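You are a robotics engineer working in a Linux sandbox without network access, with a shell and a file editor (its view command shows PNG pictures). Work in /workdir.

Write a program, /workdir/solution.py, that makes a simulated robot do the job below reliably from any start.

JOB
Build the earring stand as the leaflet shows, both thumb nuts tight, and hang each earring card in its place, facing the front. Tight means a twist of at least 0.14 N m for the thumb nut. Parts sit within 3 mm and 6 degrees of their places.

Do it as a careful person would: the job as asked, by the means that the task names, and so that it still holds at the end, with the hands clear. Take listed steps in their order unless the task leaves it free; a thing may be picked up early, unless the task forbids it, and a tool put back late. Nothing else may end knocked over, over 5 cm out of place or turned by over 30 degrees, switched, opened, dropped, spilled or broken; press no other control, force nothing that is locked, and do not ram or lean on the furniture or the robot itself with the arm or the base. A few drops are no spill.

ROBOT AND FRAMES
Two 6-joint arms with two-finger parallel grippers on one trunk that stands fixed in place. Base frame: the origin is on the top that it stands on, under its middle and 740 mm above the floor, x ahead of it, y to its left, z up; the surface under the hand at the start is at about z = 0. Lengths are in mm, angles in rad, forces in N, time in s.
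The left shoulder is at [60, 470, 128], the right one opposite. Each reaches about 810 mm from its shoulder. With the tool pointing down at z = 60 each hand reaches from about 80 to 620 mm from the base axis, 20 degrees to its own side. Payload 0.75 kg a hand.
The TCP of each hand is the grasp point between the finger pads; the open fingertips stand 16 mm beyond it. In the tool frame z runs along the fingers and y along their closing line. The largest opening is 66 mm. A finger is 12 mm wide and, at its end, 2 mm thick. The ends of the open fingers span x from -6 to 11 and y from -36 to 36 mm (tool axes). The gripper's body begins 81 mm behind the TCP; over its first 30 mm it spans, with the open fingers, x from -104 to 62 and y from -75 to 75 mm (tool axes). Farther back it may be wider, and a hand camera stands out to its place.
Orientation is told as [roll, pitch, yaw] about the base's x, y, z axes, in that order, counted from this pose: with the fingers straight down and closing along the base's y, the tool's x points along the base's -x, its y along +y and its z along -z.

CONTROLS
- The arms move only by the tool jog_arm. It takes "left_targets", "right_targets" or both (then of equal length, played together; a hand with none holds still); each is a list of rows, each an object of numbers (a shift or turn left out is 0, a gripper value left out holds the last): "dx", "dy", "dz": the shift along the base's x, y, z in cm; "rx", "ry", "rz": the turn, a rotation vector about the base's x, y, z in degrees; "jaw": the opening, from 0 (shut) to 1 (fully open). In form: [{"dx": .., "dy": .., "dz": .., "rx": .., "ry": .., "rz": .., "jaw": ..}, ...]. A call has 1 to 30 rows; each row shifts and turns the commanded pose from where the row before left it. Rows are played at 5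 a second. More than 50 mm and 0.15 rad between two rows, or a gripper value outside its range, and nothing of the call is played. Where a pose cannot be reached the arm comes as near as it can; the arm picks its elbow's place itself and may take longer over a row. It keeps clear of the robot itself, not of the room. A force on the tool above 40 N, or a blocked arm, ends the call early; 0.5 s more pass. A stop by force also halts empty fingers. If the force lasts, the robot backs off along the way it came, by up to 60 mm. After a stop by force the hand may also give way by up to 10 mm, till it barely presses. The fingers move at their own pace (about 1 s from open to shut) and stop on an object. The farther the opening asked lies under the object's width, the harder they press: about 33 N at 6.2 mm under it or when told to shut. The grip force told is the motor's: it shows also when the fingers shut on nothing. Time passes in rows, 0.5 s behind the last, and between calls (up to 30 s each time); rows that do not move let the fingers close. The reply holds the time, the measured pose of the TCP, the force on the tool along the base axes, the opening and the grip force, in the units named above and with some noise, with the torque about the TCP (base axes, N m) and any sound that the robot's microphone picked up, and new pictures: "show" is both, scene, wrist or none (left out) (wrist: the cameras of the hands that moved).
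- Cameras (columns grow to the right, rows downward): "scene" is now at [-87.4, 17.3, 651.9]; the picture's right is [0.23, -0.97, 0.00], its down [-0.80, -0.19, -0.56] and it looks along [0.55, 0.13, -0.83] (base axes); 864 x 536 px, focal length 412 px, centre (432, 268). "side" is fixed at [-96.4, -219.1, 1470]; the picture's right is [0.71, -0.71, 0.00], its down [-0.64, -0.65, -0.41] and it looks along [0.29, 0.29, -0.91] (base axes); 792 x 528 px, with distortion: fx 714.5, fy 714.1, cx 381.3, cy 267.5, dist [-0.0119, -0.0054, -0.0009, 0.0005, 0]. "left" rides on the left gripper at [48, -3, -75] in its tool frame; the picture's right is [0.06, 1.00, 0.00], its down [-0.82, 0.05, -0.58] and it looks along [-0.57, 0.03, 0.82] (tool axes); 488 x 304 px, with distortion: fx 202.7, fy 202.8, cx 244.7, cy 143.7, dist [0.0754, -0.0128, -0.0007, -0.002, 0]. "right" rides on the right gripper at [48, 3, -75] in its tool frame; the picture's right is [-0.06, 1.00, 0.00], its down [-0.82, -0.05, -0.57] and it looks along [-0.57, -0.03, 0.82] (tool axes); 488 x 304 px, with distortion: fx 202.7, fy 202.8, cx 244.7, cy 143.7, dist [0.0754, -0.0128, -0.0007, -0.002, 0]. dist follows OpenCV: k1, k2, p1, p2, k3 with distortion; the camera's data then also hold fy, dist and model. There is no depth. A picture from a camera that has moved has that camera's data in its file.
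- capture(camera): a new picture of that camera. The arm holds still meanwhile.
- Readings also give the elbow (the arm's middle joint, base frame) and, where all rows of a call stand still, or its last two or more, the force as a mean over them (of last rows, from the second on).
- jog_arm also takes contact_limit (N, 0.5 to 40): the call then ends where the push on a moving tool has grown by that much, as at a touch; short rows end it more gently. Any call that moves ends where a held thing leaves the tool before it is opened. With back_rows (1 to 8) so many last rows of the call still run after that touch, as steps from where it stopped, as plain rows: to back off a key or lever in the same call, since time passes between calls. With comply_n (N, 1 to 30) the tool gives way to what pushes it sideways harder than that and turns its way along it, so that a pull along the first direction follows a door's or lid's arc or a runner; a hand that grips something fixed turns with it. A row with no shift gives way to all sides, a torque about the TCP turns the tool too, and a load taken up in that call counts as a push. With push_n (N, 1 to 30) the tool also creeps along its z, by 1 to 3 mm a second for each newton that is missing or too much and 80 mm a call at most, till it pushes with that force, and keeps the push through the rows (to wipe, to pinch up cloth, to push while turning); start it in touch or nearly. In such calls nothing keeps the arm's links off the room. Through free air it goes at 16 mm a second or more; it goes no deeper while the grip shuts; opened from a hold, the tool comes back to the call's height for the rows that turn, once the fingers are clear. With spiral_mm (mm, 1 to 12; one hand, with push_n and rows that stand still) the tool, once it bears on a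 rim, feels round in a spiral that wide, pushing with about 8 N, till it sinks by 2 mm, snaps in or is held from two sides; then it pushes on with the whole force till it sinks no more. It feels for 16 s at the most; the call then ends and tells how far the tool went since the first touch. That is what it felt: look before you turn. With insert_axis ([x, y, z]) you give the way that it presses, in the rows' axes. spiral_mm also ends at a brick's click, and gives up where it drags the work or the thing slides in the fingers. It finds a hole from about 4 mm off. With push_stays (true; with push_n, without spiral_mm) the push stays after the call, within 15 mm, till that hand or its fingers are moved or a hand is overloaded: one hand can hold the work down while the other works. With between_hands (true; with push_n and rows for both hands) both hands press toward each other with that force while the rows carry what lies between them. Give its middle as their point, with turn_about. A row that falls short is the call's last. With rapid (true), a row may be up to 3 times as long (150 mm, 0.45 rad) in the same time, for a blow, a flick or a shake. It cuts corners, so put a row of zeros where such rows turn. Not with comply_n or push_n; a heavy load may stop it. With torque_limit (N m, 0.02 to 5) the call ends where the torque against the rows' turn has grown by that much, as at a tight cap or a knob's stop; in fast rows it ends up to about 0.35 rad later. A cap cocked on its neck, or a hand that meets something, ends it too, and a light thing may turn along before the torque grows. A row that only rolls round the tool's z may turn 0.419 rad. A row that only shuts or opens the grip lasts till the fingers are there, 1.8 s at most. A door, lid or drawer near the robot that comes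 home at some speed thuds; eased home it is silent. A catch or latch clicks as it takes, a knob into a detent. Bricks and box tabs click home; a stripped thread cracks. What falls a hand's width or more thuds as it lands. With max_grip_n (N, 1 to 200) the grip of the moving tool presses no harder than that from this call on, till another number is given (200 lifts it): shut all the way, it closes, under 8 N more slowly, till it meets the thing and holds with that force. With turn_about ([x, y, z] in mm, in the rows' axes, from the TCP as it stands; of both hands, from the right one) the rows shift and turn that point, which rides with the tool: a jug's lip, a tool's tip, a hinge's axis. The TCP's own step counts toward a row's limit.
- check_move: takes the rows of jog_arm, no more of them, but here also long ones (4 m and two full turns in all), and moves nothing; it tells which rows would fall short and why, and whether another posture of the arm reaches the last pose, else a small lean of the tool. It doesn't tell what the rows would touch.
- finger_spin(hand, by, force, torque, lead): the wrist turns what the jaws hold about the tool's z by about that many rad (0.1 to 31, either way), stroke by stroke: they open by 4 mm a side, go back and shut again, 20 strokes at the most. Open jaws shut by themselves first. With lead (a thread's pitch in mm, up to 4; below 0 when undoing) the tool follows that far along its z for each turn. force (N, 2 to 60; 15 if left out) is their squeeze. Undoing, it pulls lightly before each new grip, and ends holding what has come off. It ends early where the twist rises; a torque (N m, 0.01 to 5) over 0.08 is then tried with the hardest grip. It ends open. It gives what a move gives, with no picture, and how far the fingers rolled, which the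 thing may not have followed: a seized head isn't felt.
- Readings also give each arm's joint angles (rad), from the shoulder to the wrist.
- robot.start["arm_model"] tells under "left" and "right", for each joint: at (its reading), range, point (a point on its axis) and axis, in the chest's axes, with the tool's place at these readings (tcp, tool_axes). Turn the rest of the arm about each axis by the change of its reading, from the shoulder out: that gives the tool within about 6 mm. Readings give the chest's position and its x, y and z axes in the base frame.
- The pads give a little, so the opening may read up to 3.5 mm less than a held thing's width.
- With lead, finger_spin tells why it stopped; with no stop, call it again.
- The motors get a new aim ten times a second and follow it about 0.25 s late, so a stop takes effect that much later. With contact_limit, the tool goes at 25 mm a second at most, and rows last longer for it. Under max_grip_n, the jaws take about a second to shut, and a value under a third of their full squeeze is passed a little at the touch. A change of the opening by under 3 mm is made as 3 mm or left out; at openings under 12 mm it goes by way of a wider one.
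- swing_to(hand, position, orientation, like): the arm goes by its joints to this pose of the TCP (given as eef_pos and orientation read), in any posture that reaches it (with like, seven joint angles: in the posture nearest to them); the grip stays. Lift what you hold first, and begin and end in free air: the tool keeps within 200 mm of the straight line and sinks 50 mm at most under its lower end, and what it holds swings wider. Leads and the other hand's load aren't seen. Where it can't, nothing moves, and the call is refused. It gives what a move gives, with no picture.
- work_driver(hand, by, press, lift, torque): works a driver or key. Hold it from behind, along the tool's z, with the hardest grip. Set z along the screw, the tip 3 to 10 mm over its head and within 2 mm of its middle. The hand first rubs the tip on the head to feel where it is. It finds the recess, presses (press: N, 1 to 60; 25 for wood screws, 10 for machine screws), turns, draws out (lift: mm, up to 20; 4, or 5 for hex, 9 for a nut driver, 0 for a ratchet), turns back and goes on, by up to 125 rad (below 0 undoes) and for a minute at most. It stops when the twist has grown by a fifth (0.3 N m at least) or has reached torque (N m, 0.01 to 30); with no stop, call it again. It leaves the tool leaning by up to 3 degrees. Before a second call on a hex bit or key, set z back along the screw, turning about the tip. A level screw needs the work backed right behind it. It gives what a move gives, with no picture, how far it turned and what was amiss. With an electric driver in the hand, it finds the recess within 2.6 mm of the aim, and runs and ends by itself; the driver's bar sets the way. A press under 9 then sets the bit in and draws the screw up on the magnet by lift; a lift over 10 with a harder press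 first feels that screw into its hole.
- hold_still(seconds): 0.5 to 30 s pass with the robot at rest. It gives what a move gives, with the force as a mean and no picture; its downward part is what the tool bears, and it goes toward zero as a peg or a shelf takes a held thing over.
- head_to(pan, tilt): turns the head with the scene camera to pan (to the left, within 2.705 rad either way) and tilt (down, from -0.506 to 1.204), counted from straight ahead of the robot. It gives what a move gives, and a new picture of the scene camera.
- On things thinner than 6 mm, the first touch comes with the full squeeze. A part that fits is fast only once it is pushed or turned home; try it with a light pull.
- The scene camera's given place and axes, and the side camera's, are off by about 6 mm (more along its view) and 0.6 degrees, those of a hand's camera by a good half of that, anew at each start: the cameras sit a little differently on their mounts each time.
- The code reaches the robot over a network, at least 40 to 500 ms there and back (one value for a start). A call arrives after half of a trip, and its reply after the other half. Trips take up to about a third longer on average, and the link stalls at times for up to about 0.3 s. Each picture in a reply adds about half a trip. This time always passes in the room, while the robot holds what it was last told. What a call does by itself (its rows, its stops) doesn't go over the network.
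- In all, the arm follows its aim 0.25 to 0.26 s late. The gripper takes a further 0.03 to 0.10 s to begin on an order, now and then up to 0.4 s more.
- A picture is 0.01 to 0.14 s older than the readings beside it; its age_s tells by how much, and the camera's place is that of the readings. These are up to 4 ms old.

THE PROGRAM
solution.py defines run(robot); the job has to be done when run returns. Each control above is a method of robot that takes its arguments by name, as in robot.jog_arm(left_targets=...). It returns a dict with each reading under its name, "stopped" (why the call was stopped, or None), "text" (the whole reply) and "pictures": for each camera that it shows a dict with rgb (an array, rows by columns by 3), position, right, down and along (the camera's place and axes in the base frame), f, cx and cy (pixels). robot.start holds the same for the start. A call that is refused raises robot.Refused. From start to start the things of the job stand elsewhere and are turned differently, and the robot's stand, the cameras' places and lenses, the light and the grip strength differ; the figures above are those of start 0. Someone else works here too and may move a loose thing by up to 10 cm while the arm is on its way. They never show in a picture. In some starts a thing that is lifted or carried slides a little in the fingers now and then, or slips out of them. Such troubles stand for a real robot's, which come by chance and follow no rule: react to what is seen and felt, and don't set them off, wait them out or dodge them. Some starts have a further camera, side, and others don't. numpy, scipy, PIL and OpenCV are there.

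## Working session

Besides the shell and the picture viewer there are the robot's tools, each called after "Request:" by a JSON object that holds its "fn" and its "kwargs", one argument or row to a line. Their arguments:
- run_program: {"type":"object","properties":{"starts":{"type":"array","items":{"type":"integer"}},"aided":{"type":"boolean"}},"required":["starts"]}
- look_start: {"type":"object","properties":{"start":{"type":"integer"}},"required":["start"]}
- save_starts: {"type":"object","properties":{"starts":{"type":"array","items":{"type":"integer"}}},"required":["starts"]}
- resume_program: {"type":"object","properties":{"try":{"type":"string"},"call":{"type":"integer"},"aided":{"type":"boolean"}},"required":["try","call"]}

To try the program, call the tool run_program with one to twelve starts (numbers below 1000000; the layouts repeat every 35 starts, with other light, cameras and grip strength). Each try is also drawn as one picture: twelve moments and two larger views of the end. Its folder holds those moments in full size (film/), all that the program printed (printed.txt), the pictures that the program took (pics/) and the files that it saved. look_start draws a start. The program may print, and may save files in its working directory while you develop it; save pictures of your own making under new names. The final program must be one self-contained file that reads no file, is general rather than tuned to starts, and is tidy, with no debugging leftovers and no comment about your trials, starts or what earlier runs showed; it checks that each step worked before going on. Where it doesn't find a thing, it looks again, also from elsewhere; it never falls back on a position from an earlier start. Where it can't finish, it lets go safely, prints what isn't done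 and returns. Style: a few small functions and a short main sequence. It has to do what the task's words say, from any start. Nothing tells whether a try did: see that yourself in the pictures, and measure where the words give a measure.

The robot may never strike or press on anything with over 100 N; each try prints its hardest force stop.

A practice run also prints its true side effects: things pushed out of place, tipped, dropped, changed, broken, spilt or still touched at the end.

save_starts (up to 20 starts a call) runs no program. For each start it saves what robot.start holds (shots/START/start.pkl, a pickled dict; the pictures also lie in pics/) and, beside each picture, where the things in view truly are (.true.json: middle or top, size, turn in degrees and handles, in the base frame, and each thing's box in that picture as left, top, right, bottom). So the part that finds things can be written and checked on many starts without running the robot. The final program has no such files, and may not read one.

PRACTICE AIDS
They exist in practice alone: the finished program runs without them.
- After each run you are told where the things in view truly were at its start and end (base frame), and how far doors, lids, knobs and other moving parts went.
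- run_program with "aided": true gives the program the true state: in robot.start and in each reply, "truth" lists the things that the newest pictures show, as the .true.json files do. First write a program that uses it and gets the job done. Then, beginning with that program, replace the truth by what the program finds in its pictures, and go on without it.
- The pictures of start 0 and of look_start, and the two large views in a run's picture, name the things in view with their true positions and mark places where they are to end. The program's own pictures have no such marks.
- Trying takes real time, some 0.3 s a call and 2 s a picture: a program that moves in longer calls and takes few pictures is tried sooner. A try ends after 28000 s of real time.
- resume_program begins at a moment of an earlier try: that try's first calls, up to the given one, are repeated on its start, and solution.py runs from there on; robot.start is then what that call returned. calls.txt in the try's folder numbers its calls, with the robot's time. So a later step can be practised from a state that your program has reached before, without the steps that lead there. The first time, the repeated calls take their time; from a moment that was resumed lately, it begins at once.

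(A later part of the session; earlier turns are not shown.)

```bash
cd /workdir; mkdir -p v; python3 -c "
from PIL import Image
im=Image.open('shots/0/pics/000_scene.png')
im.crop((310,10,550,210)).resize((1440,1200),Image.LANCZOS).save('v/a.png')
im.crop((200,120,570,340)).resize((1480,880),Image.LANCZOS).save('v/b.png')
"
python3 - <<'E'
import json,pickle
for s in range(35):
    d=pickle.load(open(f'/workdir/shots/{s}/start.pkl','rb'))
    t=json.load(open(f'/workdir/shots/{s}/pics/000_scene.true.json'))['things']
    print(s,list(d['pictures']),d['head pan, tilt'],d['left_eef_pos'],d['right_eef_pos'], d['chest position'])
    for n in ['earring stand base','stepped side','card rail','stall sign','earring card']:
        print('   ',n,[(x['centre'],x['yaw']) for x in t if x['name']==n][:3])
    print('   ',set(x['name'] for x in t), len(t))
E
```

```text
0 ['scene', 'right', 'left', 'side'] [0.234, 0.972] [306.4, 353.9, 287.3] [400.6, -593.9, 196.5] [-0.1, 0.1, 128.0]
    earring stand base [([346.0, 212.0, 18.0], -90.0)]
    stepped side [([361.0, 518.0, 84.0], -87.0), ([363.0, 478.0, 84.0], -87.0)]
    card rail [([360.0, 364.0, 32.0], 3.0), ([359.0, 390.0, 32.0], 3.0), ([358.0, 416.0, 32.0], 3.0)]
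    stall sign [([357.0, 441.0, 45.0], 3.0)]
    earring card [([436.0, 3.0, 31.0], -93.0), ([383.0, 62.0, 31.0], -93.0), ([489.0, -56.0, 31.0], -93.0)]
    {'earring stand base', 'stall sign', 'card rail', 'stepped side', 'earring card'} 16
1 ['scene', 'right', 'left', 'side'] [0.3, 0.867] [365.5, 304.6, 255.8] [390.4, -620.1, 201.7] [0.1, 0.0, 128.0]
    earring stand base [([415.0, 194.0, 18.0], -87.0)]
    stepped side [([405.0, 494.0, 84.0], -88.0), ([406.0, 454.0, 84.0], -88.0)]
    card rail [([403.0, 340.0, 32.0], 2.0), ([402.0, 366.0, 32.0], 2.0), ([401.0, 392.0, 32.0], 2.0)]
    stall sign [([400.0, 418.0, 45.0], 2.0)]
    earring card [([418.0, -23.0, 31.0], -81.0), ([354.0, 23.0, 31.0], -81.0), ([482.0, -70.0, 31.0], -81.0)]
    {'earring stand base', 'stall sign', 'card rail', 'stepped side', 'earring card'} 16
2 ['scene', 'right', 'left', 'side'] [0.606, 0.895] [320.8, 423.4, 315.0] [394.9, -469.8, 202.5] [-0.0, 0.0, 128.0]
    earring stand base [([225.0, 195.0, 18.0], -177.0)]
    stepped side [([381.0, 511.0, 84.0], -94.0), ([379.0, 471.0, 84.0], -94.0)]
    card rail [([364.0, 358.0, 32.0], -4.0), ([365.0, 384.0, 32.0], -4.0), ([367.0, 410.0, 32.0], -4.0)]
    stall sign [([369.0, 435.0, 45.0], -4.0)]
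    earring card [([436.0, 23.0, 31.0], -92.0), ([381.0, 80.0, 31.0], -92.0), ([490.0, -35.0, 31.0], -92.0)]
    {'earring stand base', 'stall sign', 'card rail', 'stepped side', 'earring card'} 16
3 ['scene', 'right', 'left', 'side'] [0.604, 0.843] [289.0, 344.9, 256.1] [286.4, 8.1, 209.6] [0.1, -0.1, 128.0]
    earring stand base [([398.0, 206.0, 18.0], -92.0)]
    stepped side [([365.0, 517.0, 84.0], -93.0), ([364.0, 477.0, 84.0], -93.0)]
    card rail [([350.0, 364.0, 32.0], -3.0), ([352.0, 390.0, 32.0], -3.0), ([353.0, 416.0, 32.0], -3.0)]
    stall sign [([354.0, 442.0, 45.0], -3.0)]
    earring card [([410.0, -17.0, 31.0], -82.0), ([347.0, 31.0, 31.0], -82.0), ([473.0, -65.0, 31.0], -82.0)]
    {'earring stand base', 'stall sign', 'card rail', 'stepped side', 'earring card'} 16
4 ['scene', 'right', 'left', 'side'] [0.387, 0.96] [316.4, 273.6, 238.5] [287.1, 1.0, 208.2] [-0.0, 0.2, 128.2]
    earring stand base [([404.0, 213.0, 18.0], -92.0)]
    stepped side [([360.0, 515.0, 84.0], -89.0), ([361.0, 475.0, 84.0], -89.0)]
    card rail [([355.0, 361.0, 32.0], 1.0), ([355.0, 387.0, 32.0], 1.0), ([354.0, 413.0, 32.0], 1.0)]
    stall sign [([354.0, 439.0, 45.0], 1.0)]
    earring card [([435.0, -19.0, 31.0], -93.0), ([382.0, 39.0, 31.0], -93.0), ([489.0, -78.0, 31.0], -93.0)]
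    {'earring stand base', 'stall sign', 'card rail', 'stepped side', 'earring card'} 16
5 ['scene', 'right', 'left', 'side'] [0.288, 0.789] [363.9, 322.1, 261.9] [287.7, 2.1, 209.5] [-0.2, -0.1, 128.0]
    earring stand base [([319.0, 207.0, 18.0], -3.0)]
    stepped side [([367.0, 522.0, 84.0], -92.0), ([366.0, 482.0, 84.0], -92.0)]
    card rail [([353.0, 369.0, 32.0], -2.0), ([354.0, 395.0, 32.0], -2.0), ([355.0, 421.0, 32.0], -2.0)]
    stall sign [([356.0, 446.0, 45.0], -2.0)]
    earring card [([418.0, -41.0, 31.0], -87.0), ([359.0, 12.0, 31.0], -87.0), ([476.0, -94.0, 31.0], -87.0)]
    {'earring stand base', 'stall sign', 'card rail', 'stepped side', 'earring card'} 16
6 ['scene', 'right', 'left', 'side'] [0.278, 0.857] [298.1, 293.9, 319.5] [394.7, -609.9, 201.6] [-0.0, 0.2, 128.0]
    earring stand base [([371.0, 186.0, 18.0], 4.0)]
    stepped side [([301.0, 486.0, 84.0], -99.0), ([294.0, 447.0, 84.0], -99.0)]
    card rail [([268.0, 335.0, 32.0], -9.0), ([272.0, 361.0, 32.0], -9.0), ([276.0, 387.0, 32.0], -9.0)]
    stall sign [([280.0, 412.0, 45.0], -9.0)]
    earring card [([431.0, -12.0, 31.0], -92.0), ([377.0, 46.0, 31.0], -92.0), ([484.0, -71.0, 31.0], -92.0)]
    {'earring stand base', 'stall sign', 'card rail', 'stepped side', 'earring card'} 16
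7 ['scene', 'right', 'left', 'side'] [0.536, 0.801] [365.2, 342.8, 262.7] [349.9, -28.9, 208.4] [-0.0, 0.1, 128.2]
    earring stand base [([387.0, 196.0, 18.0], -87.0)]
    stepped side [([389.0, 507.0, 84.0], -86.0), ([392.0, 467.0, 84.0], -86.0)]
    card rail [([391.0, 353.0, 32.0], 4.0), ([390.0, 379.0, 32.0], 4.0), ([388.0, 405.0, 32.0], 4.0)]
    stall sign [([386.0, 431.0, 45.0], 4.0)]
    earring card [([432.0, -20.0, 31.0], -87.0), ([373.0, 33.0, 31.0], -87.0), ([491.0, -73.0, 31.0], -87.0)]
    {'earring stand base', 'stall sign', 'card rail', 'stepped side', 'earring card'} 16
8 ['scene', 'right', 'left', 'side'] [0.44, 0.876] [302.5, 289.9, 282.6] [350.1, -24.5, 209.0] [0.2, -0.1, 128.0]
    earring stand base [([341.0, 206.0, 18.0], -11.0)]
    stepped side [([423.0, 513.0, 84.0], -98.0), ([417.0, 474.0, 84.0], -98.0)]
    card rail [([395.0, 362.0, 32.0], -8.0), ([398.0, 388.0, 32.0], -8.0), ([401.0, 413.0, 32.0], -8.0)]
    stall sign [([405.0, 439.0, 45.0], -8.0)]
    earring card [([414.0, -40.0, 31.0], -88.0), ([356.0, 14.0, 31.0], -88.0), ([472.0, -94.0, 31.0], -88.0)]
    {'earring stand base', 'stall sign', 'card rail', 'stepped side', 'earring card'} 16
9 ['scene', 'right', 'left', 'side'] [0.131, 0.812] [349.1, 341.4, 249.6] [347.4, -52.5, 230.5] [0.2, -0.0, 127.9]
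    earring stand base [([375.0, 185.0, 18.0], -89.0)]
    stepped side [([416.0, 496.0, 84.0], -92.0), ([414.0, 456.0, 84.0], -92.0)]
    card rail [([403.0, 342.0, 32.0], -2.0), ([404.0, 368.0, 32.0], -2.0), ([405.0, 394.0, 32.0], -2.0)]
    stall sign [([405.0, 420.0, 45.0], -2.0)]
    earring card [([434.0, -33.0, 31.0], -85.0), ([374.0, 18.0, 31.0], -85.0), ([494.0, -85.0, 31.0], -85.0)]
    {'earring stand base', 'stall sign', 'card rail', 'stepped side', 'earring card'} 16
10 ['scene', 'right', 'left', 'side'] [0.461, 1.08] [320.0, 338.6, 282.0] [347.0, -56.3, 209.7] [-0.0, -0.1, 128.0]
    earring stand base [([353.0, 189.0, 18.0], -169.0)]
    stepped side [([287.0, 510.0, 84.0], -83.0), ([292.0, 470.0, 84.0], -83.0)]
    card rail [([299.0, 356.0, 32.0], 7.0), ([296.0, 382.0, 32.0], 7.0), ([292.0, 407.0, 32.0], 7.0)]
    stall sign [([289.0, 433.0, 45.0], 7.0)]
    earring card [([411.0, -39.0, 31.0], -96.0), ([361.0, 22.0, 31.0], -96.0), ([461.0, -100.0, 31.0], -96.0)]
    {'earring stand base', 'stall sign', 'card rail', 'stepped side', 'earring card'} 16
11 ['scene', 'right', 'left', 'side'] [0.52, 0.787] [390.3, 454.5, 261.6] [284.8, -28.3, 210.1] [-0.1, 0.1, 127.9]
    earring stand base [([339.0, 188.0, 18.0], 168.0)]
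    stepped side [([341.0, 505.0, 84.0], -85.0), ([345.0, 465.0, 84.0], -85.0)]
    card rail [([347.0, 351.0, 32.0], 5.0), ([345.0, 377.0, 32.0], 5.0), ([342.0, 403.0, 32.0], 5.0)]
    stall sign [([340.0, 429.0, 45.0], 5.0)]
    earring card [([420.0, -22.0, 31.0], -92.0), ([366.0, 36.0, 31.0], -92.0), ([474.0, -80.0, 31.0], -92.0)]
    {'earring stand base', 'stall sign', 'card rail', 'stepped side', 'earring card'} 16
12 ['scene', 'right', 'left', 'side'] [0.607, 0.887] [363.0, 399.8, 234.1] [394.7, -470.1, 202.1] [0.2, 0.1, 128.0]
    earring stand base [([381.0, 253.0, 18.0], -81.0)]
    stepped side [([308.0, 568.0, 84.0], -93.0), ([306.0, 528.0, 84.0], -93.0)]
    card rail [([293.0, 415.0, 32.0], -3.0), ([294.0, 441.0, 32.0], -3.0), ([295.0, 467.0, 32.0], -3.0)]
    stall sign [([296.0, 493.0, 45.0], -3.0)]
    earring card [([417.0, 13.0, 31.0], -95.0), ([366.0, 73.0, 31.0], -95.0), ([469.0, -47.0, 31.0], -95.0)]
    {'earring stand base', 'stall sign', 'card rail', 'stepped side', 'earring card'} 16
13 ['scene', 'right', 'left', 'side'] [0.237, 0.948] [299.7, 292.8, 313.0] [405.3, -581.2, 197.7] [0.0, -0.0, 128.0]
    earring stand base [([190.0, 166.0, 18.0], 101.0)]
    stepped side [([380.0, 512.0, 84.0], -81.0), ([386.0, 472.0, 84.0], -81.0)]
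    card rail [([395.0, 358.0, 32.0], 9.0), ([391.0, 384.0, 32.0], 9.0), ([387.0, 410.0, 32.0], 9.0)]
    stall sign [([383.0, 435.0, 45.0], 9.0)]
    earring card [([414.0, 57.0, 31.0], -101.0), ([370.0, 123.0, 31.0], -101.0), ([458.0, -9.0, 31.0], -101.0)]
    {'earring stand base', 'stall sign', 'card rail', 'stepped side', 'earring card'} 16
14 ['scene', 'right', 'left', 'side'] [0.428, 1.021] [429.6, 356.6, 212.1] [398.7, -599.3, 198.9] [0.1, -0.1, 127.9]
    earring stand base [([269.0, 210.0, 18.0], -177.0)]
    stepped side [([413.0, 518.0, 84.0], -93.0), ([411.0, 478.0, 84.0], -93.0)]
    card rail [([397.0, 364.0, 32.0], -3.0), ([399.0, 390.0, 32.0], -3.0), ([400.0, 416.0, 32.0], -3.0)]
    stall sign [([401.0, 442.0, 45.0], -3.0)]
    earring card [([421.0, -20.0, 31.0], -95.0), ([370.0, 40.0, 31.0], -95.0), ([472.0, -81.0, 31.0], -95.0)]
    {'earring stand base', 'stall sign', 'card rail', 'stepped side', 'earring card'} 16
15 ['scene', 'right', 'left', 'side'] [0.323, 0.89] [265.2, 324.1, 328.5] [394.8, -470.5, 201.8] [-0.1, -0.1, 127.8]
    earring stand base [([292.0, 204.0, 18.0], -95.0)]
    stepped side [([302.0, 511.0, 84.0], -92.0), ([301.0, 471.0, 84.0], -92.0)]
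    card rail [([290.0, 357.0, 32.0], -2.0), ([291.0, 383.0, 32.0], -2.0), ([292.0, 409.0, 32.0], -2.0)]
    stall sign [([292.0, 435.0, 45.0], -2.0)]
    earring card [([381.0, -37.0, 31.0], -97.0), ([333.0, 26.0, 31.0], -97.0), ([430.0, -100.0, 31.0], -97.0)]
    {'earring stand base', 'stall sign', 'card rail', 'stepped side', 'earring card'} 16
16 ['scene', 'right', 'left', 'side'] [0.538, 0.777] [316.4, 275.1, 327.2] [287.8, -3.2, 209.4] [-0.0, -0.1, 127.8]
    earring stand base [([389.0, 194.0, 18.0], 17.0)]
    stepped side [([363.0, 514.0, 84.0], -92.0), ([362.0, 474.0, 84.0], -92.0)]
    card rail [([351.0, 360.0, 32.0], -2.0), ([351.0, 386.0, 32.0], -2.0), ([352.0, 412.0, 32.0], -2.0)]
    stall sign [([353.0, 438.0, 45.0], -2.0)]
    earring card [([416.0, -39.0, 31.0], -96.0), ([366.0, 23.0, 31.0], -96.0), ([465.0, -101.0, 31.0], -96.0)]
    {'earring stand base', 'stall sign', 'card rail', 'stepped side', 'earring card'} 16
17 ['scene', 'right', 'left', 'side'] [0.408, 1.068] [264.6, 380.6, 342.6] [394.9, -469.7, 202.6] [-0.1, -0.1, 127.9]
    earring stand base [([354.0, 229.0, 18.0], -91.0)]
    stepped side [([285.0, 542.0, 84.0], -95.0), ([281.0, 502.0, 84.0], -95.0)]
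    card rail [([263.0, 389.0, 32.0], -5.0), ([266.0, 415.0, 32.0], -5.0), ([268.0, 441.0, 32.0], -5.0)]
    stall sign [([270.0, 467.0, 45.0], -5.0)]
    earring card [([381.0, 5.0, 31.0], -91.0), ([326.0, 63.0, 31.0], -91.0), ([436.0, -52.0, 31.0], -91.0)]
    {'earring stand base', 'stall sign', 'card rail', 'stepped side', 'earring card'} 16
18 ['scene', 'right', 'left', 'side'] [0.319, 0.85] [339.7, 339.1, 276.4] [286.5, -9.8, 208.9] [-0.0, -0.1, 128.1]
    earring stand base [([423.0, 195.0, 18.0], -90.0)]
    stepped side [([354.0, 512.0, 84.0], -96.0), ([350.0, 473.0, 84.0], -96.0)]
    card rail [([330.0, 360.0, 32.0], -6.0), ([332.0, 386.0, 32.0], -6.0), ([335.0, 412.0, 32.0], -6.0)]
    stall sign [([338.0, 438.0, 45.0], -6.0)]
    earring card [([438.0, -47.0, 31.0], -90.0), ([382.0, 9.0, 31.0], -90.0), ([495.0, -102.0, 31.0], -90.0)]
    {'earring stand base', 'stall sign', 'card rail', 'stepped side', 'earring card'} 16
19 ['scene', 'right', 'left', 'side'] [0.234, 0.979] [321.9, 267.7, 290.2] [347.1, -56.5, 235.9] [-0.2, -0.1, 127.9]
    earring stand base [([367.0, 173.0, 18.0], -180.0)]
    stepped side [([424.0, 464.0, 84.0], -94.0), ([421.0, 424.0, 84.0], -94.0)]
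    card rail [([405.0, 311.0, 32.0], -4.0), ([407.0, 336.0, 32.0], -4.0), ([409.0, 362.0, 32.0], -4.0)]
    stall sign [([411.0, 388.0, 45.0], -4.0)]
    earring card [([419.0, -29.0, 31.0], -101.0), ([375.0, 37.0, 31.0], -101.0), ([463.0, -94.0, 31.0], -101.0)]
    {'earring stand base', 'stall sign', 'card rail', 'stepped side', 'earring card'} 16
20 ['scene', 'right', 'left', 'side'] [0.394, 0.962] [350.6, 288.0, 212.0] [286.4, -14.7, 208.7] [-0.1, -0.1, 128.1]
    earring stand base [([345.0, 184.0, 18.0], -86.0)]
    stepped side [([283.0, 501.0, 84.0], -78.0), ([291.0, 461.0, 84.0], -78.0)]
    card rail [([306.0, 348.0, 32.0], 12.0), ([301.0, 374.0, 32.0], 12.0), ([296.0, 399.0, 32.0], 12.0)]
    stall sign [([290.0, 425.0, 45.0], 12.0)]
    earring card [([415.0, -37.0, 31.0], -94.0), ([363.0, 23.0, 31.0], -94.0), ([468.0, -96.0, 31.0], -94.0)]
    {'earring stand base', 'stall sign', 'card rail', 'stepped side', 'earring card'} 16
21 ['scene', 'right', 'left', 'side'] [0.644, 0.988] [359.6, 366.2, 271.6] [394.7, -469.4, 202.1] [0.2, -0.0, 128.0]
    earring stand base [([279.0, 196.0, 18.0], -171.0)]
    stepped side [([294.0, 501.0, 84.0], -86.0), ([296.0, 462.0, 84.0], -86.0)]
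    card rail [([296.0, 347.0, 32.0], 4.0), ([295.0, 373.0, 32.0], 4.0), ([293.0, 399.0, 32.0], 4.0)]
    stall sign [([291.0, 425.0, 45.0], 4.0)]
    earring card [([413.0, -10.0, 31.0], -92.0), ([358.0, 47.0, 31.0], -92.0), ([467.0, -68.0, 31.0], -92.0)]
    {'earring stand base', 'stall sign', 'card rail', 'stepped side', 'earring card'} 16
22 ['scene', 'right', 'left', 'side'] [0.447, 0.986] [310.9, 281.3, 308.4] [394.6, -470.6, 202.0] [-0.1, 0.0, 128.0]
    earring stand base [([375.0, 192.0, 18.0], -97.0)]
    stepped side [([398.0, 501.0, 84.0], -89.0), ([399.0, 461.0, 84.0], -89.0)]
    card rail [([392.0, 347.0, 32.0], 1.0), ([392.0, 373.0, 32.0], 1.0), ([391.0, 399.0, 32.0], 1.0)]
    stall sign [([391.0, 425.0, 45.0], 1.0)]
    earring card [([408.0, -33.0, 31.0], -94.0), ([356.0, 27.0, 31.0], -94.0), ([460.0, -93.0, 31.0], -94.0)]
    {'earring stand base', 'stall sign', 'card rail', 'stepped side', 'earring card'} 16
23 ['scene', 'right', 'left', 'side'] [0.468, 0.986] [300.3, 412.3, 297.3] [395.0, -469.4, 202.0] [-0.0, -0.1, 128.0]
    earring stand base [([343.0, 199.0, 18.0], 174.0)]
    stepped side [([305.0, 521.0, 84.0], -92.0), ([304.0, 481.0, 84.0], -92.0)]
    card rail [([292.0, 368.0, 32.0], -2.0), ([293.0, 394.0, 32.0], -2.0), ([294.0, 420.0, 32.0], -2.0)]
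    stall sign [([295.0, 446.0, 45.0], -2.0)]
    earring card [([386.0, -20.0, 31.0], -83.0), ([323.0, 29.0, 31.0], -83.0), ([448.0, -69.0, 31.0], -83.0)]
    {'earring stand base', 'stall sign', 'card rail', 'stepped side', 'earring card'} 16
24 ['scene', 'right', 'left', 'side'] [0.349, 0.977] [346.7, 461.6, 242.4] [394.5, -469.6, 201.9] [0.1, 0.2, 128.0]
    earring stand base [([363.0, 248.0, 18.0], -97.0)]
    stepped side [([312.0, 566.0, 84.0], -92.0), ([310.0, 526.0, 84.0], -92.0)]
    card rail [([297.0, 413.0, 32.0], -2.0), ([298.0, 439.0, 32.0], -2.0), ([300.0, 465.0, 32.0], -2.0)]
    stall sign [([301.0, 491.0, 45.0], -2.0)]
    earring card [([381.0, 25.0, 31.0], -86.0), ([321.0, 77.0, 31.0], -86.0), ([441.0, -27.0, 31.0], -86.0)]
    {'earring stand base', 'stall sign', 'card rail', 'stepped side', 'earring card'} 16
25 ['scene', 'right', 'left', 'side'] [0.616, 1.014] [269.9, 320.4, 332.6] [394.5, -470.7, 202.0] [-0.0, 0.1, 128.1]
    earring stand base [([384.0, 249.0, 18.0], -74.0)]
    stepped side [([326.0, 562.0, 84.0], -89.0), ([327.0, 522.0, 84.0], -89.0)]
    card rail [([322.0, 408.0, 32.0], 1.0), ([321.0, 434.0, 32.0], 1.0), ([321.0, 460.0, 32.0], 1.0)]
    stall sign [([320.0, 486.0, 45.0], 1.0)]
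    earring card [([424.0, -2.0, 31.0], -87.0), ([365.0, 51.0, 31.0], -87.0), ([482.0, -56.0, 31.0], -87.0)]
    {'earring stand base', 'stall sign', 'card rail', 'stepped side', 'earring card'} 16
26 ['scene', 'right', 'left', 'side'] [0.297, 0.819] [380.9, 382.9, 292.2] [286.3, -10.9, 208.4] [-0.0, 0.1, 127.9]
    earring stand base [([381.0, 183.0, 18.0], -89.0)]
    stepped side [([384.0, 498.0, 84.0], -86.0), ([387.0, 458.0, 84.0], -86.0)]
    card rail [([388.0, 343.0, 32.0], 4.0), ([386.0, 369.0, 32.0], 4.0), ([384.0, 395.0, 32.0], 4.0)]
    stall sign [([382.0, 421.0, 45.0], 4.0)]
    earring card [([405.0, -49.0, 31.0], -92.0), ([351.0, 9.0, 31.0], -92.0), ([459.0, -107.0, 31.0], -92.0)]
    {'earring stand base', 'stall sign', 'card rail', 'stepped side', 'earring card'} 16
27 ['scene', 'right', 'left', 'side'] [0.494, 0.948] [406.9, 361.9, 241.1] [394.8, -469.4, 202.4] [0.0, 0.2, 128.0]
    earring stand base [([215.0, 179.0, 18.0], -4.0)]
    stepped side [([382.0, 498.0, 84.0], -74.0), ([393.0, 459.0, 84.0], -74.0)]
    card rail [([416.0, 347.0, 32.0], 16.0), ([409.0, 373.0, 32.0], 16.0), ([402.0, 398.0, 32.0], 16.0)]
    stall sign [([395.0, 423.0, 45.0], 16.0)]
    earring card [([405.0, -16.0, 31.0], -92.0), ([351.0, 42.0, 31.0], -92.0), ([459.0, -74.0, 31.0], -92.0)]
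    {'earring stand base', 'stall sign', 'card rail', 'stepped side', 'earring card'} 16
28 ['scene', 'right', 'left', 'side'] [0.396, 0.972] [311.9, 278.9, 298.8] [349.6, -36.8, 209.6] [-0.0, 0.0, 127.9]
    earring stand base [([277.0, 191.0, 18.0], 89.0)]
    stepped side [([332.0, 507.0, 84.0], -82.0), ([337.0, 467.0, 84.0], -82.0)]
    card rail [([344.0, 353.0, 32.0], 8.0), ([341.0, 379.0, 32.0], 8.0), ([337.0, 405.0, 32.0], 8.0)]
    stall sign [([334.0, 430.0, 45.0], 8.0)]
    earring card [([412.0, -29.0, 31.0], -85.0), ([351.0, 22.0, 31.0], -85.0), ([473.0, -79.0, 31.0], -85.0)]
    {'earring stand base', 'stall sign', 'card rail', 'stepped side', 'earring card'} 16
29 ['scene', 'right', 'left', 'side'] [0.215, 1.155] [357.9, 368.3, 279.9] [396.3, -470.9, 272.9] [-0.1, 0.0, 128.0]
    earring stand base [([222.0, 176.0, 18.0], -172.0)]
    stepped side [([279.0, 501.0, 84.0], -91.0), ([278.0, 461.0, 84.0], -91.0)]
    card rail [([268.0, 347.0, 32.0], -1.0), ([269.0, 373.0, 32.0], -1.0), ([269.0, 399.0, 32.0], -1.0)]
    stall sign [([269.0, 425.0, 45.0], -1.0)]
    earring card [([388.0, -45.0, 31.0], -85.0), ([328.0, 6.0, 31.0], -85.0), ([449.0, -97.0, 31.0], -85.0)]
    {'earring stand base', 'stall sign', 'card rail', 'stepped side', 'earring card'} 16
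30 ['scene', 'right', 'left', 'side'] [0.517, 0.871] [271.8, 318.7, 334.2] [400.3, -595.0, 196.8] [0.1, -0.0, 128.3]
    earring stand base [([416.0, 218.0, 18.0], -93.0)]
    stepped side [([321.0, 522.0, 84.0], -87.0), ([323.0, 482.0, 84.0], -87.0)]
    card rail [([320.0, 368.0, 32.0], 3.0), ([319.0, 394.0, 32.0], 3.0), ([317.0, 420.0, 32.0], 3.0)]
    stall sign [([316.0, 446.0, 45.0], 3.0)]
    earring card [([403.0, -10.0, 31.0], -87.0), ([344.0, 44.0, 31.0], -87.0), ([461.0, -63.0, 31.0], -87.0)]
    {'earring stand base', 'stall sign', 'card rail', 'stepped side', 'earring card'} 16
31 ['scene', 'right', 'left', 'side'] [0.517, 0.918] [353.6, 372.4, 263.9] [394.7, -469.6, 202.1] [-0.0, 0.0, 128.2]
    earring stand base [([389.0, 212.0, 18.0], -91.0)]
    stepped side [([311.0, 512.0, 84.0], -90.0), ([311.0, 472.0, 84.0], -90.0)]
    card rail [([302.0, 358.0, 32.0], 0.0), ([302.0, 384.0, 32.0], 0.0), ([302.0, 410.0, 32.0], 0.0)]
    stall sign [([302.0, 436.0, 45.0], 0.0)]
    earring card [([420.0, -42.0, 31.0], -91.0), ([364.0, 15.0, 31.0], -91.0), ([475.0, -99.0, 31.0], -91.0)]
    {'earring stand base', 'stall sign', 'card rail', 'stepped side', 'earring card'} 16
32 ['scene', 'right', 'left', 'side'] [0.253, 0.89] [325.1, 305.0, 327.8] [287.2, 2.7, 208.7] [0.2, 0.1, 128.1]
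    earring stand base [([363.0, 191.0, 18.0], -99.0)]
    stepped side [([367.0, 510.0, 84.0], -93.0), ([365.0, 470.0, 84.0], -93.0)]
    card rail [([350.0, 357.0, 32.0], -3.0), ([352.0, 383.0, 32.0], -3.0), ([353.0, 409.0, 32.0], -3.0)]
    stall sign [([355.0, 435.0, 45.0], -3.0)]
    earring card [([442.0, -37.0, 31.0], -91.0), ([388.0, 21.0, 31.0], -91.0), ([497.0, -94.0, 31.0], -91.0)]
    {'earring stand base', 'stall sign', 'card rail', 'stepped side', 'earring card'} 16
33 ['scene', 'right', 'left', 'side'] [0.234, 0.82] [304.3, 287.6, 327.5] [388.9, -623.0, 198.9] [-0.2, -0.0, 127.9]
    earring stand base [([371.0, 191.0, 18.0], -99.0)]
    stepped side [([395.0, 504.0, 84.0], -98.0), ([389.0, 464.0, 84.0], -98.0)]
    card rail [([366.0, 352.0, 32.0], -8.0), ([370.0, 378.0, 32.0], -8.0), ([373.0, 404.0, 32.0], -8.0)]
    stall sign [([377.0, 430.0, 45.0], -8.0)]
    earring card [([431.0, -54.0, 31.0], -90.0), ([375.0, 1.0, 31.0], -90.0), ([488.0, -110.0, 31.0], -90.0)]
    {'earring stand base', 'stall sign', 'card rail', 'stepped side', 'earring card'} 16
34 ['scene', 'right', 'left', 'side'] [0.417, 1.019] [356.4, 348.0, 240.3] [351.2, -24.3, 209.1] [-0.1, -0.0, 128.0]
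    earring stand base [([197.0, 148.0, 18.0], 83.0)]
    stepped side [([416.0, 504.0, 84.0], -89.0), ([417.0, 464.0, 84.0], -89.0)]
    card rail [([412.0, 350.0, 32.0], 1.0), ([411.0, 376.0, 32.0], 1.0), ([411.0, 402.0, 32.0], 1.0)]
    stall sign [([410.0, 428.0, 45.0], 1.0)]
    earring card [([430.0, 12.0, 31.0], -89.0), ([373.0, 67.0, 31.0], -89.0), ([487.0, -43.0, 31.0], -89.0)]
    {'earring stand base', 'stall sign', 'card rail', 'stepped side', 'earring card'} 16
```

View /workdir/v/a.png

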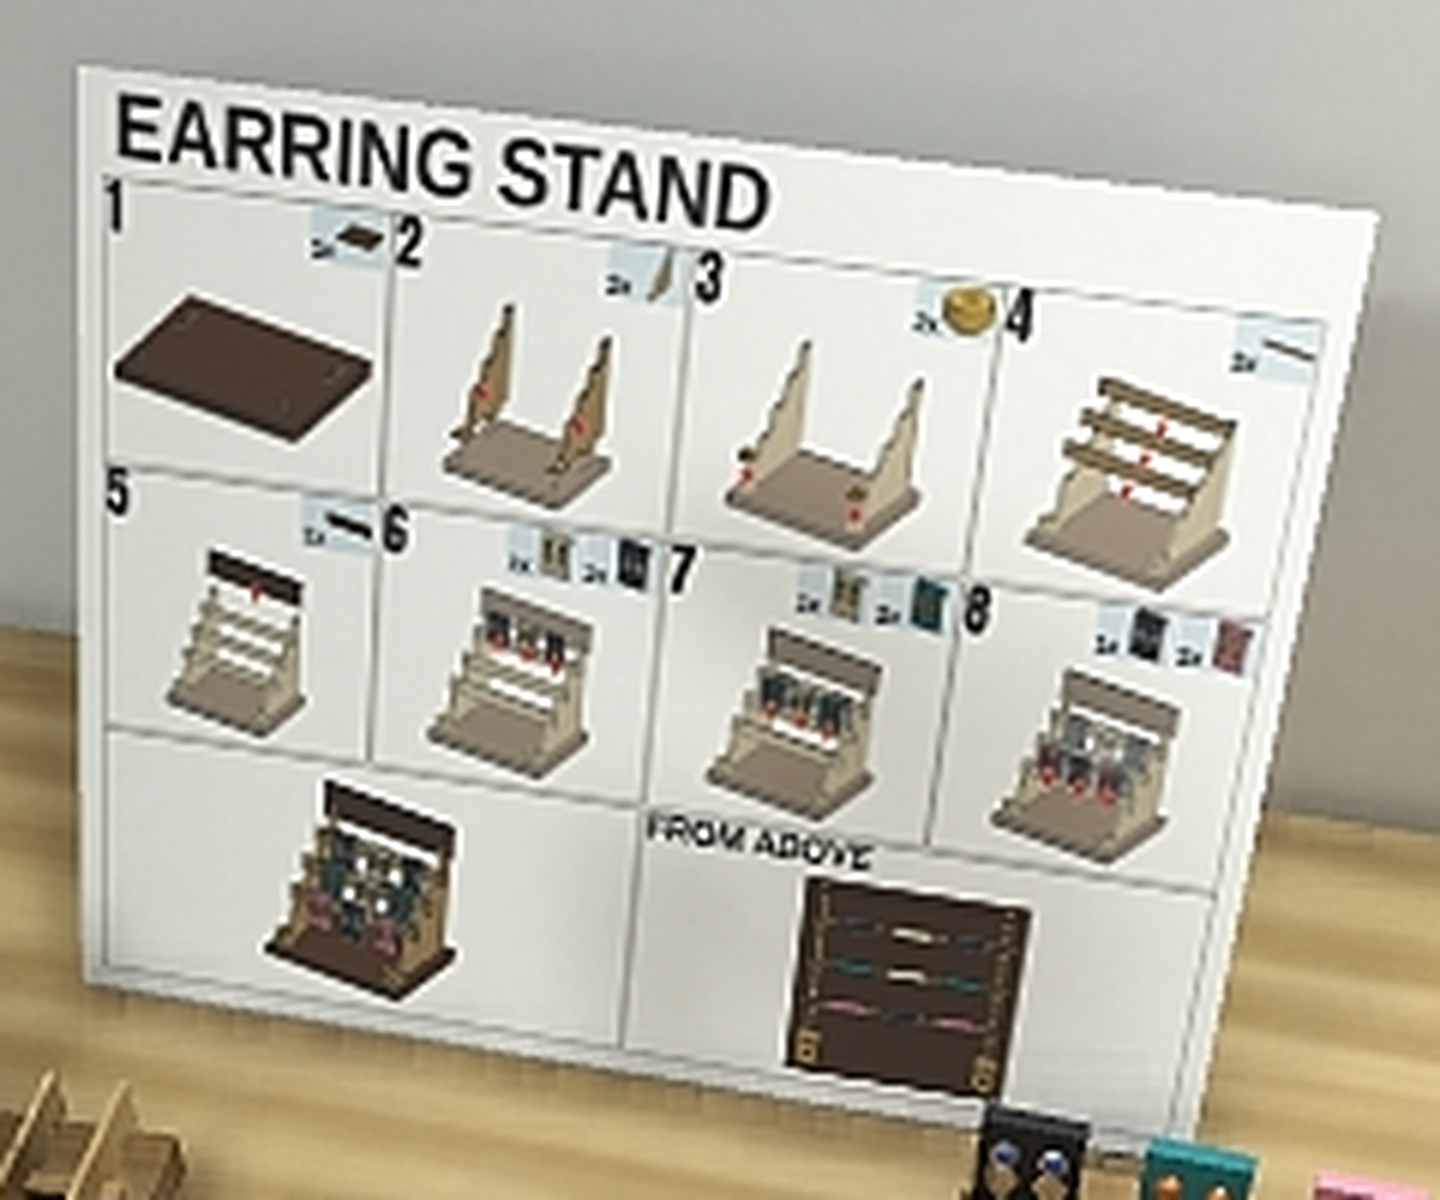

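View /workdir/v/b.png

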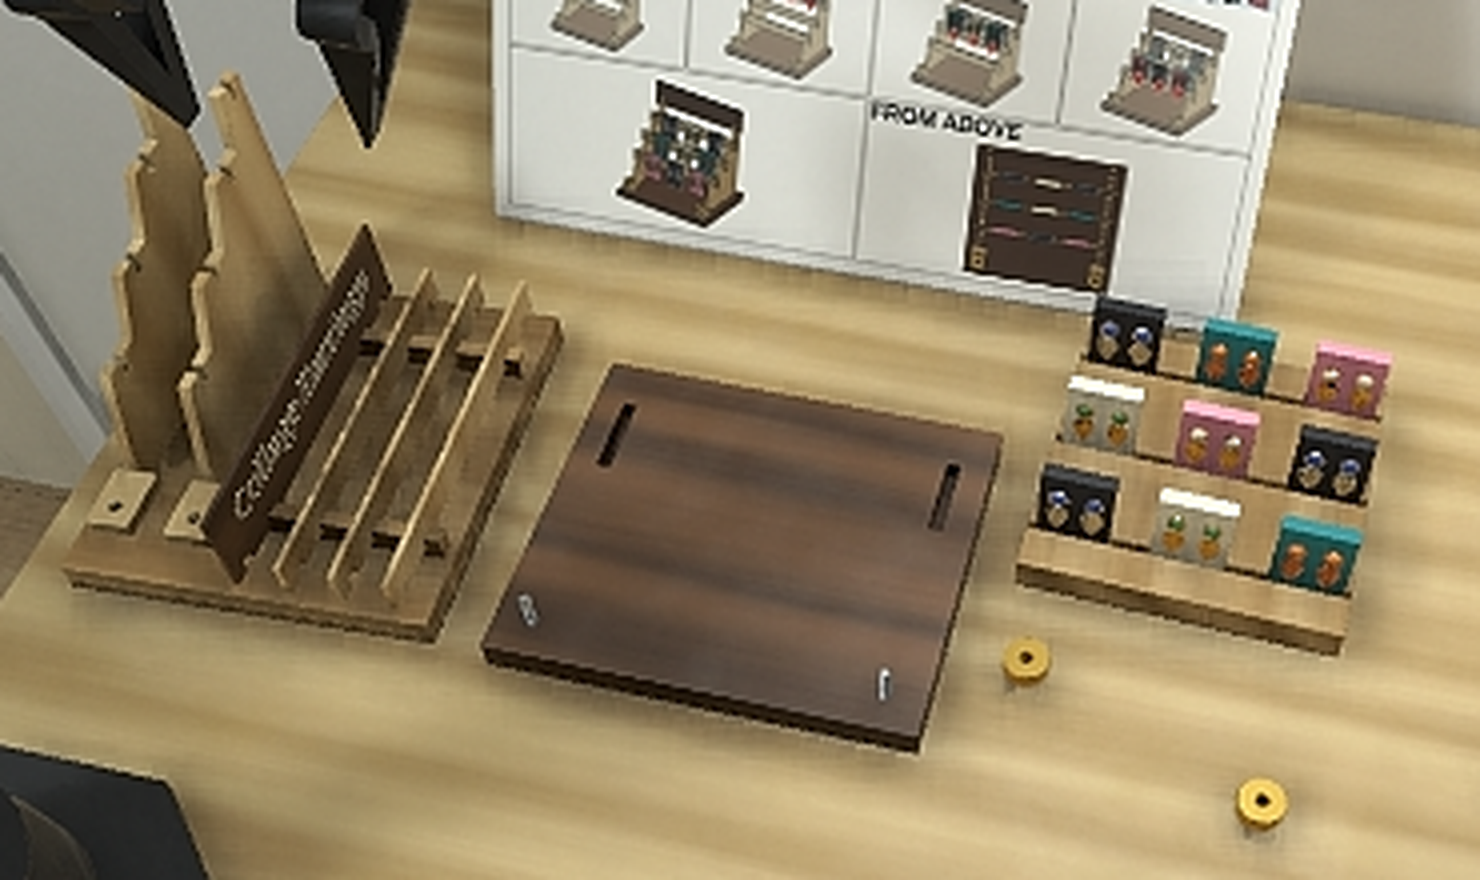

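```bash
cd /workdir; python3 -c "
from PIL import Image
ss=[1,2,5,13,16,34]
W=Image.new('RGB',(864*2,536*3))
for i,s in enumerate(ss):
    W.paste(Image.open(f'shots/{s}/pics/000_scene.png'),(864*(i%2),536*(i//2)))
W.save('v/a.png')
"
python3 - <<'E'
import json,pickle,glob
names=set()
for f in glob.glob('/workdir/shots/*/pics/*.true.json'):
    j=json.load(open(f))
    for x in j['things']: names.add((x['name'],tuple(x['size']),tuple(sorted(x))))
    names.add(tuple(j))
for n in names: print(n)
E
python3 -c "import cv2,scipy,numpy,PIL;print(cv2.__version__,scipy.__version__,numpy.__version__,PIL.__version__)"; python3 -c "import matplotlib" ; python3 -c "import numba"; which gcc g++
```

```text
('stall sign', (196.0, 3.0, 46.0), ('box', 'centre', 'foot_top_z', 'name', 'size', 'tilt', 'yaw'))
('card rail', (196.0, 3.0, 20.0), ('box', 'centre', 'foot_top_z', 'name', 'size', 'tilt', 'yaw'))
('earring stand base', (208.0, 180.0, 35.0), ('centre', 'foot_top_z', 'name', 'size', 'tilt', 'yaw'))
('time_s', 'things')
('earring stand base', (208.0, 180.0, 35.0), ('box', 'centre', 'foot_top_z', 'name', 'size', 'tilt', 'yaw'))
('stepped side', (22.0, 170.0, 156.0), ('centre', 'foot_top_z', 'name', 'size', 'tilt', 'yaw'))
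('earring card', (36.0, 12.0, 50.0), ('centre', 'foot_top_z', 'name', 'size', 'tilt', 'yaw'))
('stall sign', (196.0, 3.0, 46.0), ('centre', 'foot_top_z', 'name', 'size', 'tilt', 'yaw'))
('card rail', (196.0, 3.0, 20.0), ('centre', 'foot_top_z', 'name', 'size', 'tilt', 'yaw'))
('stepped side', (22.0, 170.0, 156.0), ('box', 'centre', 'foot_top_z', 'name', 'size', 'tilt', 'yaw'))
('earring card', (36.0, 12.0, 50.0), ('box', 'centre', 'foot_top_z', 'name', 'size', 'tilt', 'yaw'))
4.12.0 1.16.1 2.3.5 12.3.0Traceback (most recent call last):
  File "<string>", line 1, in <module>
    import matplotlib
ModuleNotFoundError: No module named 'matplotlib'
Traceback (most recent call last):
  File "<string>", line 1, in <module>
    import numba
ModuleNotFoundError: No module named 'numba'
which: no gcc in (/usr/local/sbin:/usr/local/bin:/usr/sbin:/usr/bin:/sbin:/bin)
which: no g++ in (/usr/local/sbin:/usr/local/bin:/usr/sbin:/usr/bin:/sbin:/bin)
```

View /workdir/v/a.png

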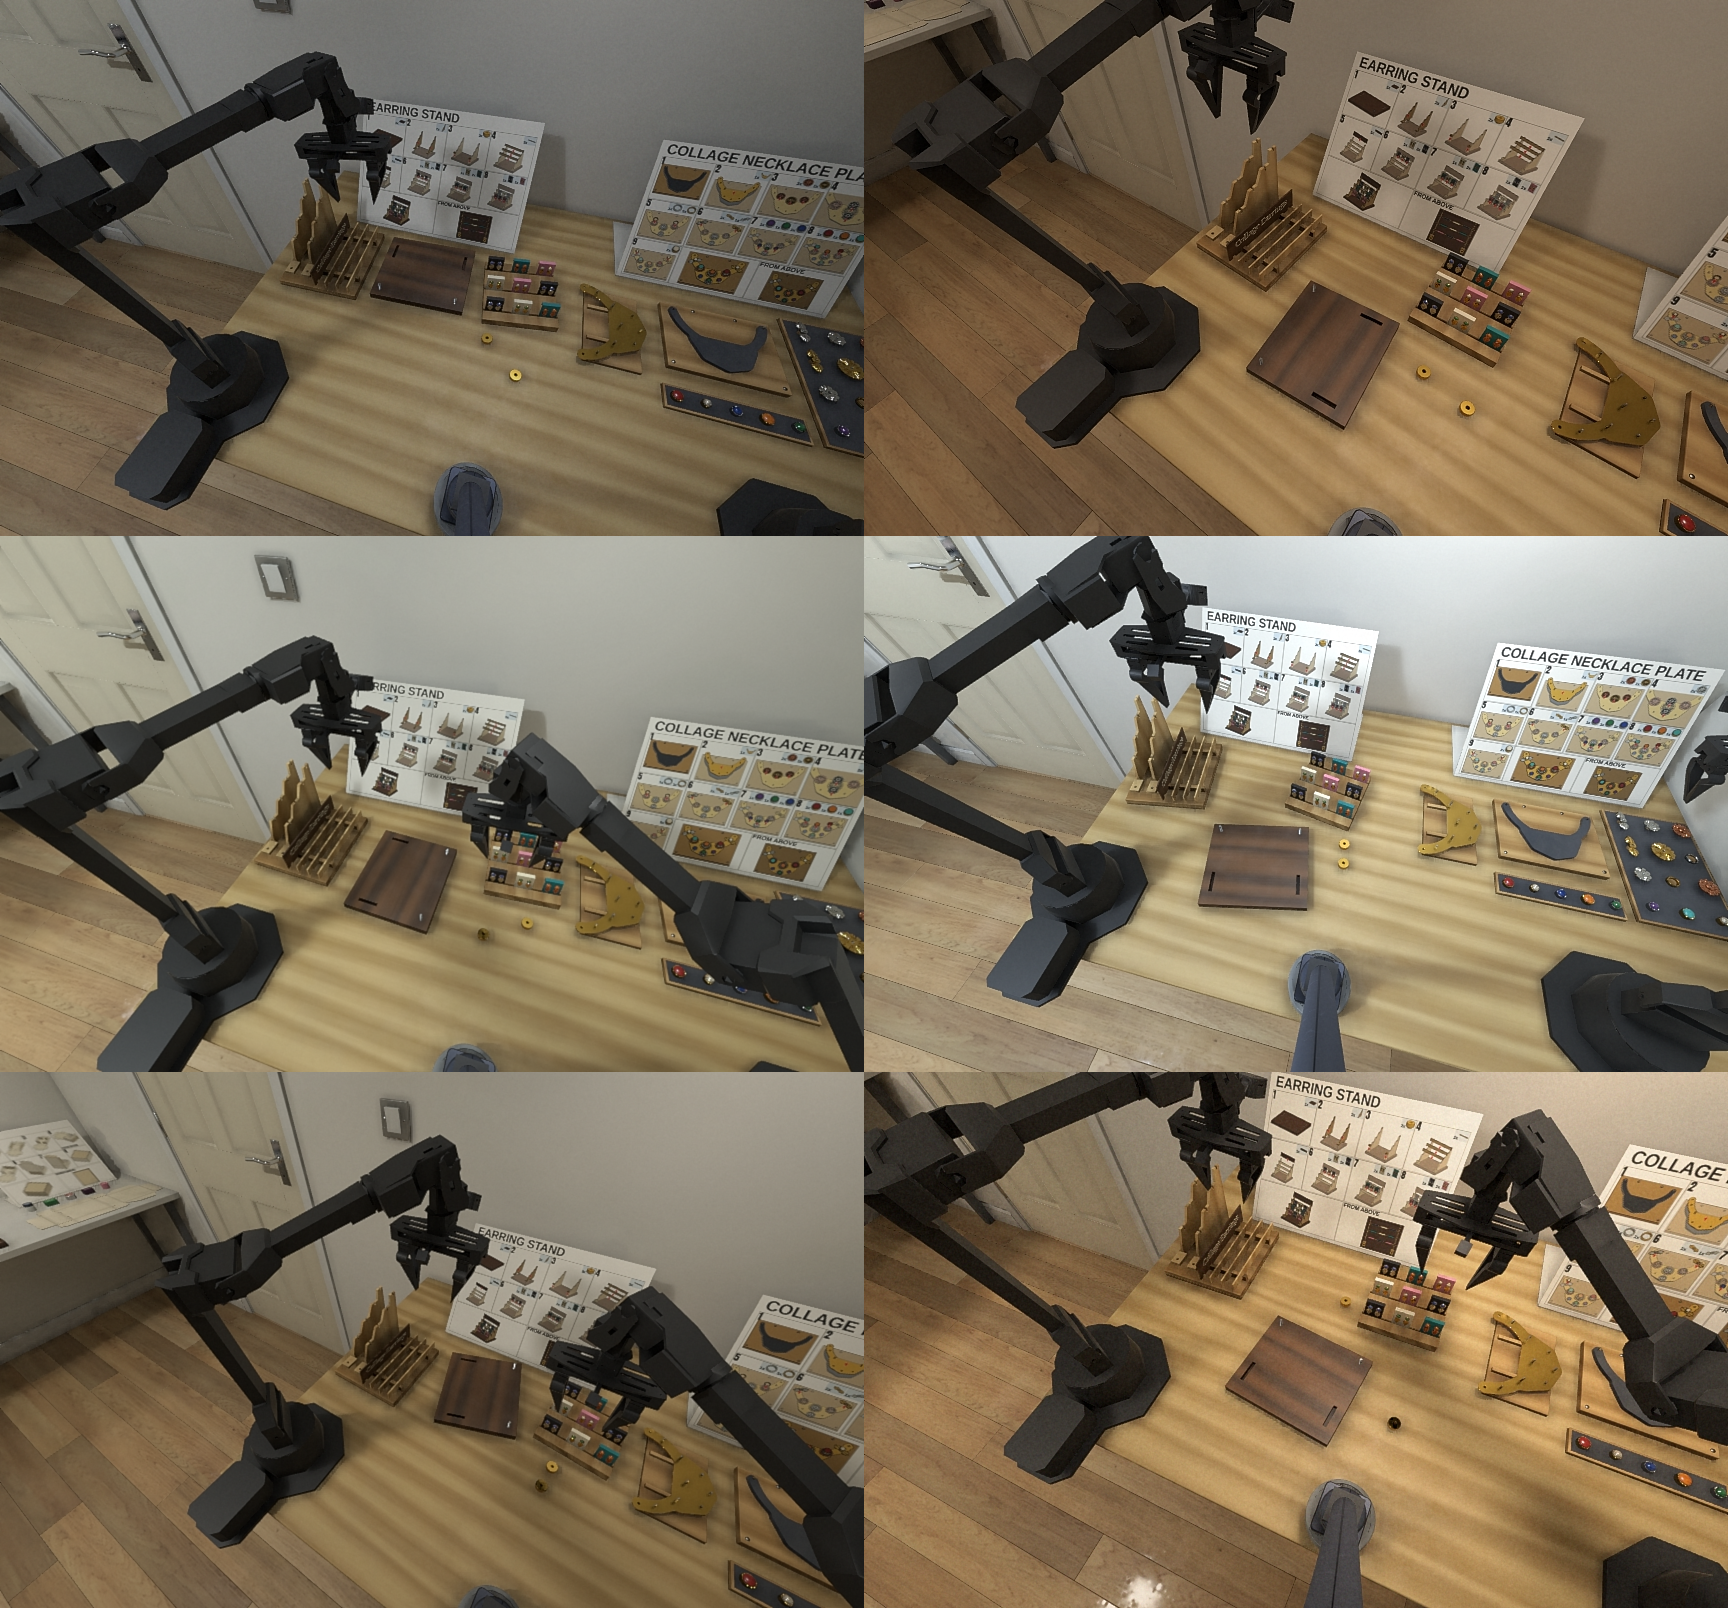

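Request:
{"fn": "look_start", "kwargs": {
  "start": 13
}}

```text
time: 0.0
left_eef_pos: [299.7, 292.8, 313.0]
left_orientation: [0.011, 0.014, -0.002]
left_force: [-0.7, 0.5, 0.1]
left_torque: [0.0, -0.01, -0.02]
left_grip_width: 66.0
left_finger_force: 0.0
left_joint angles: [0.635, -0.157, 0.0, 1.461, 0.0, 1.855, 0.634]
left_elbow: [70.0, 463.0, 434.2]
right_eef_pos: [405.3, -581.2, 197.7]
right_orientation: [0.007, 0.026, -0.005]
right_force: [-0.4, 0.4, -0.4]
right_torque: [0.03, -0.03, -0.05]
right_grip_width: 66.0
right_finger_force: 0.0
right_joint angles: [-0.311, 0.033, 0.0, 1.634, 0.0, 1.503, -0.307]
right_elbow: [126.0, -491.0, 426.1]
chest position: [0.0, -0.0, 128.0]
chest axes: [[1.0, 0.0, 0.0], [0.0, 1.0, 0.0], [0.0, 0.0, 1.0]]
head pan, tilt: [0.237, 0.948]
pictures: runs/003_start13/pics/000_scene.png, runs/003_start13/pics/000_right.png, runs/003_start13/pics/000_left.png, runs/003_start13/pics/000_side.png
```

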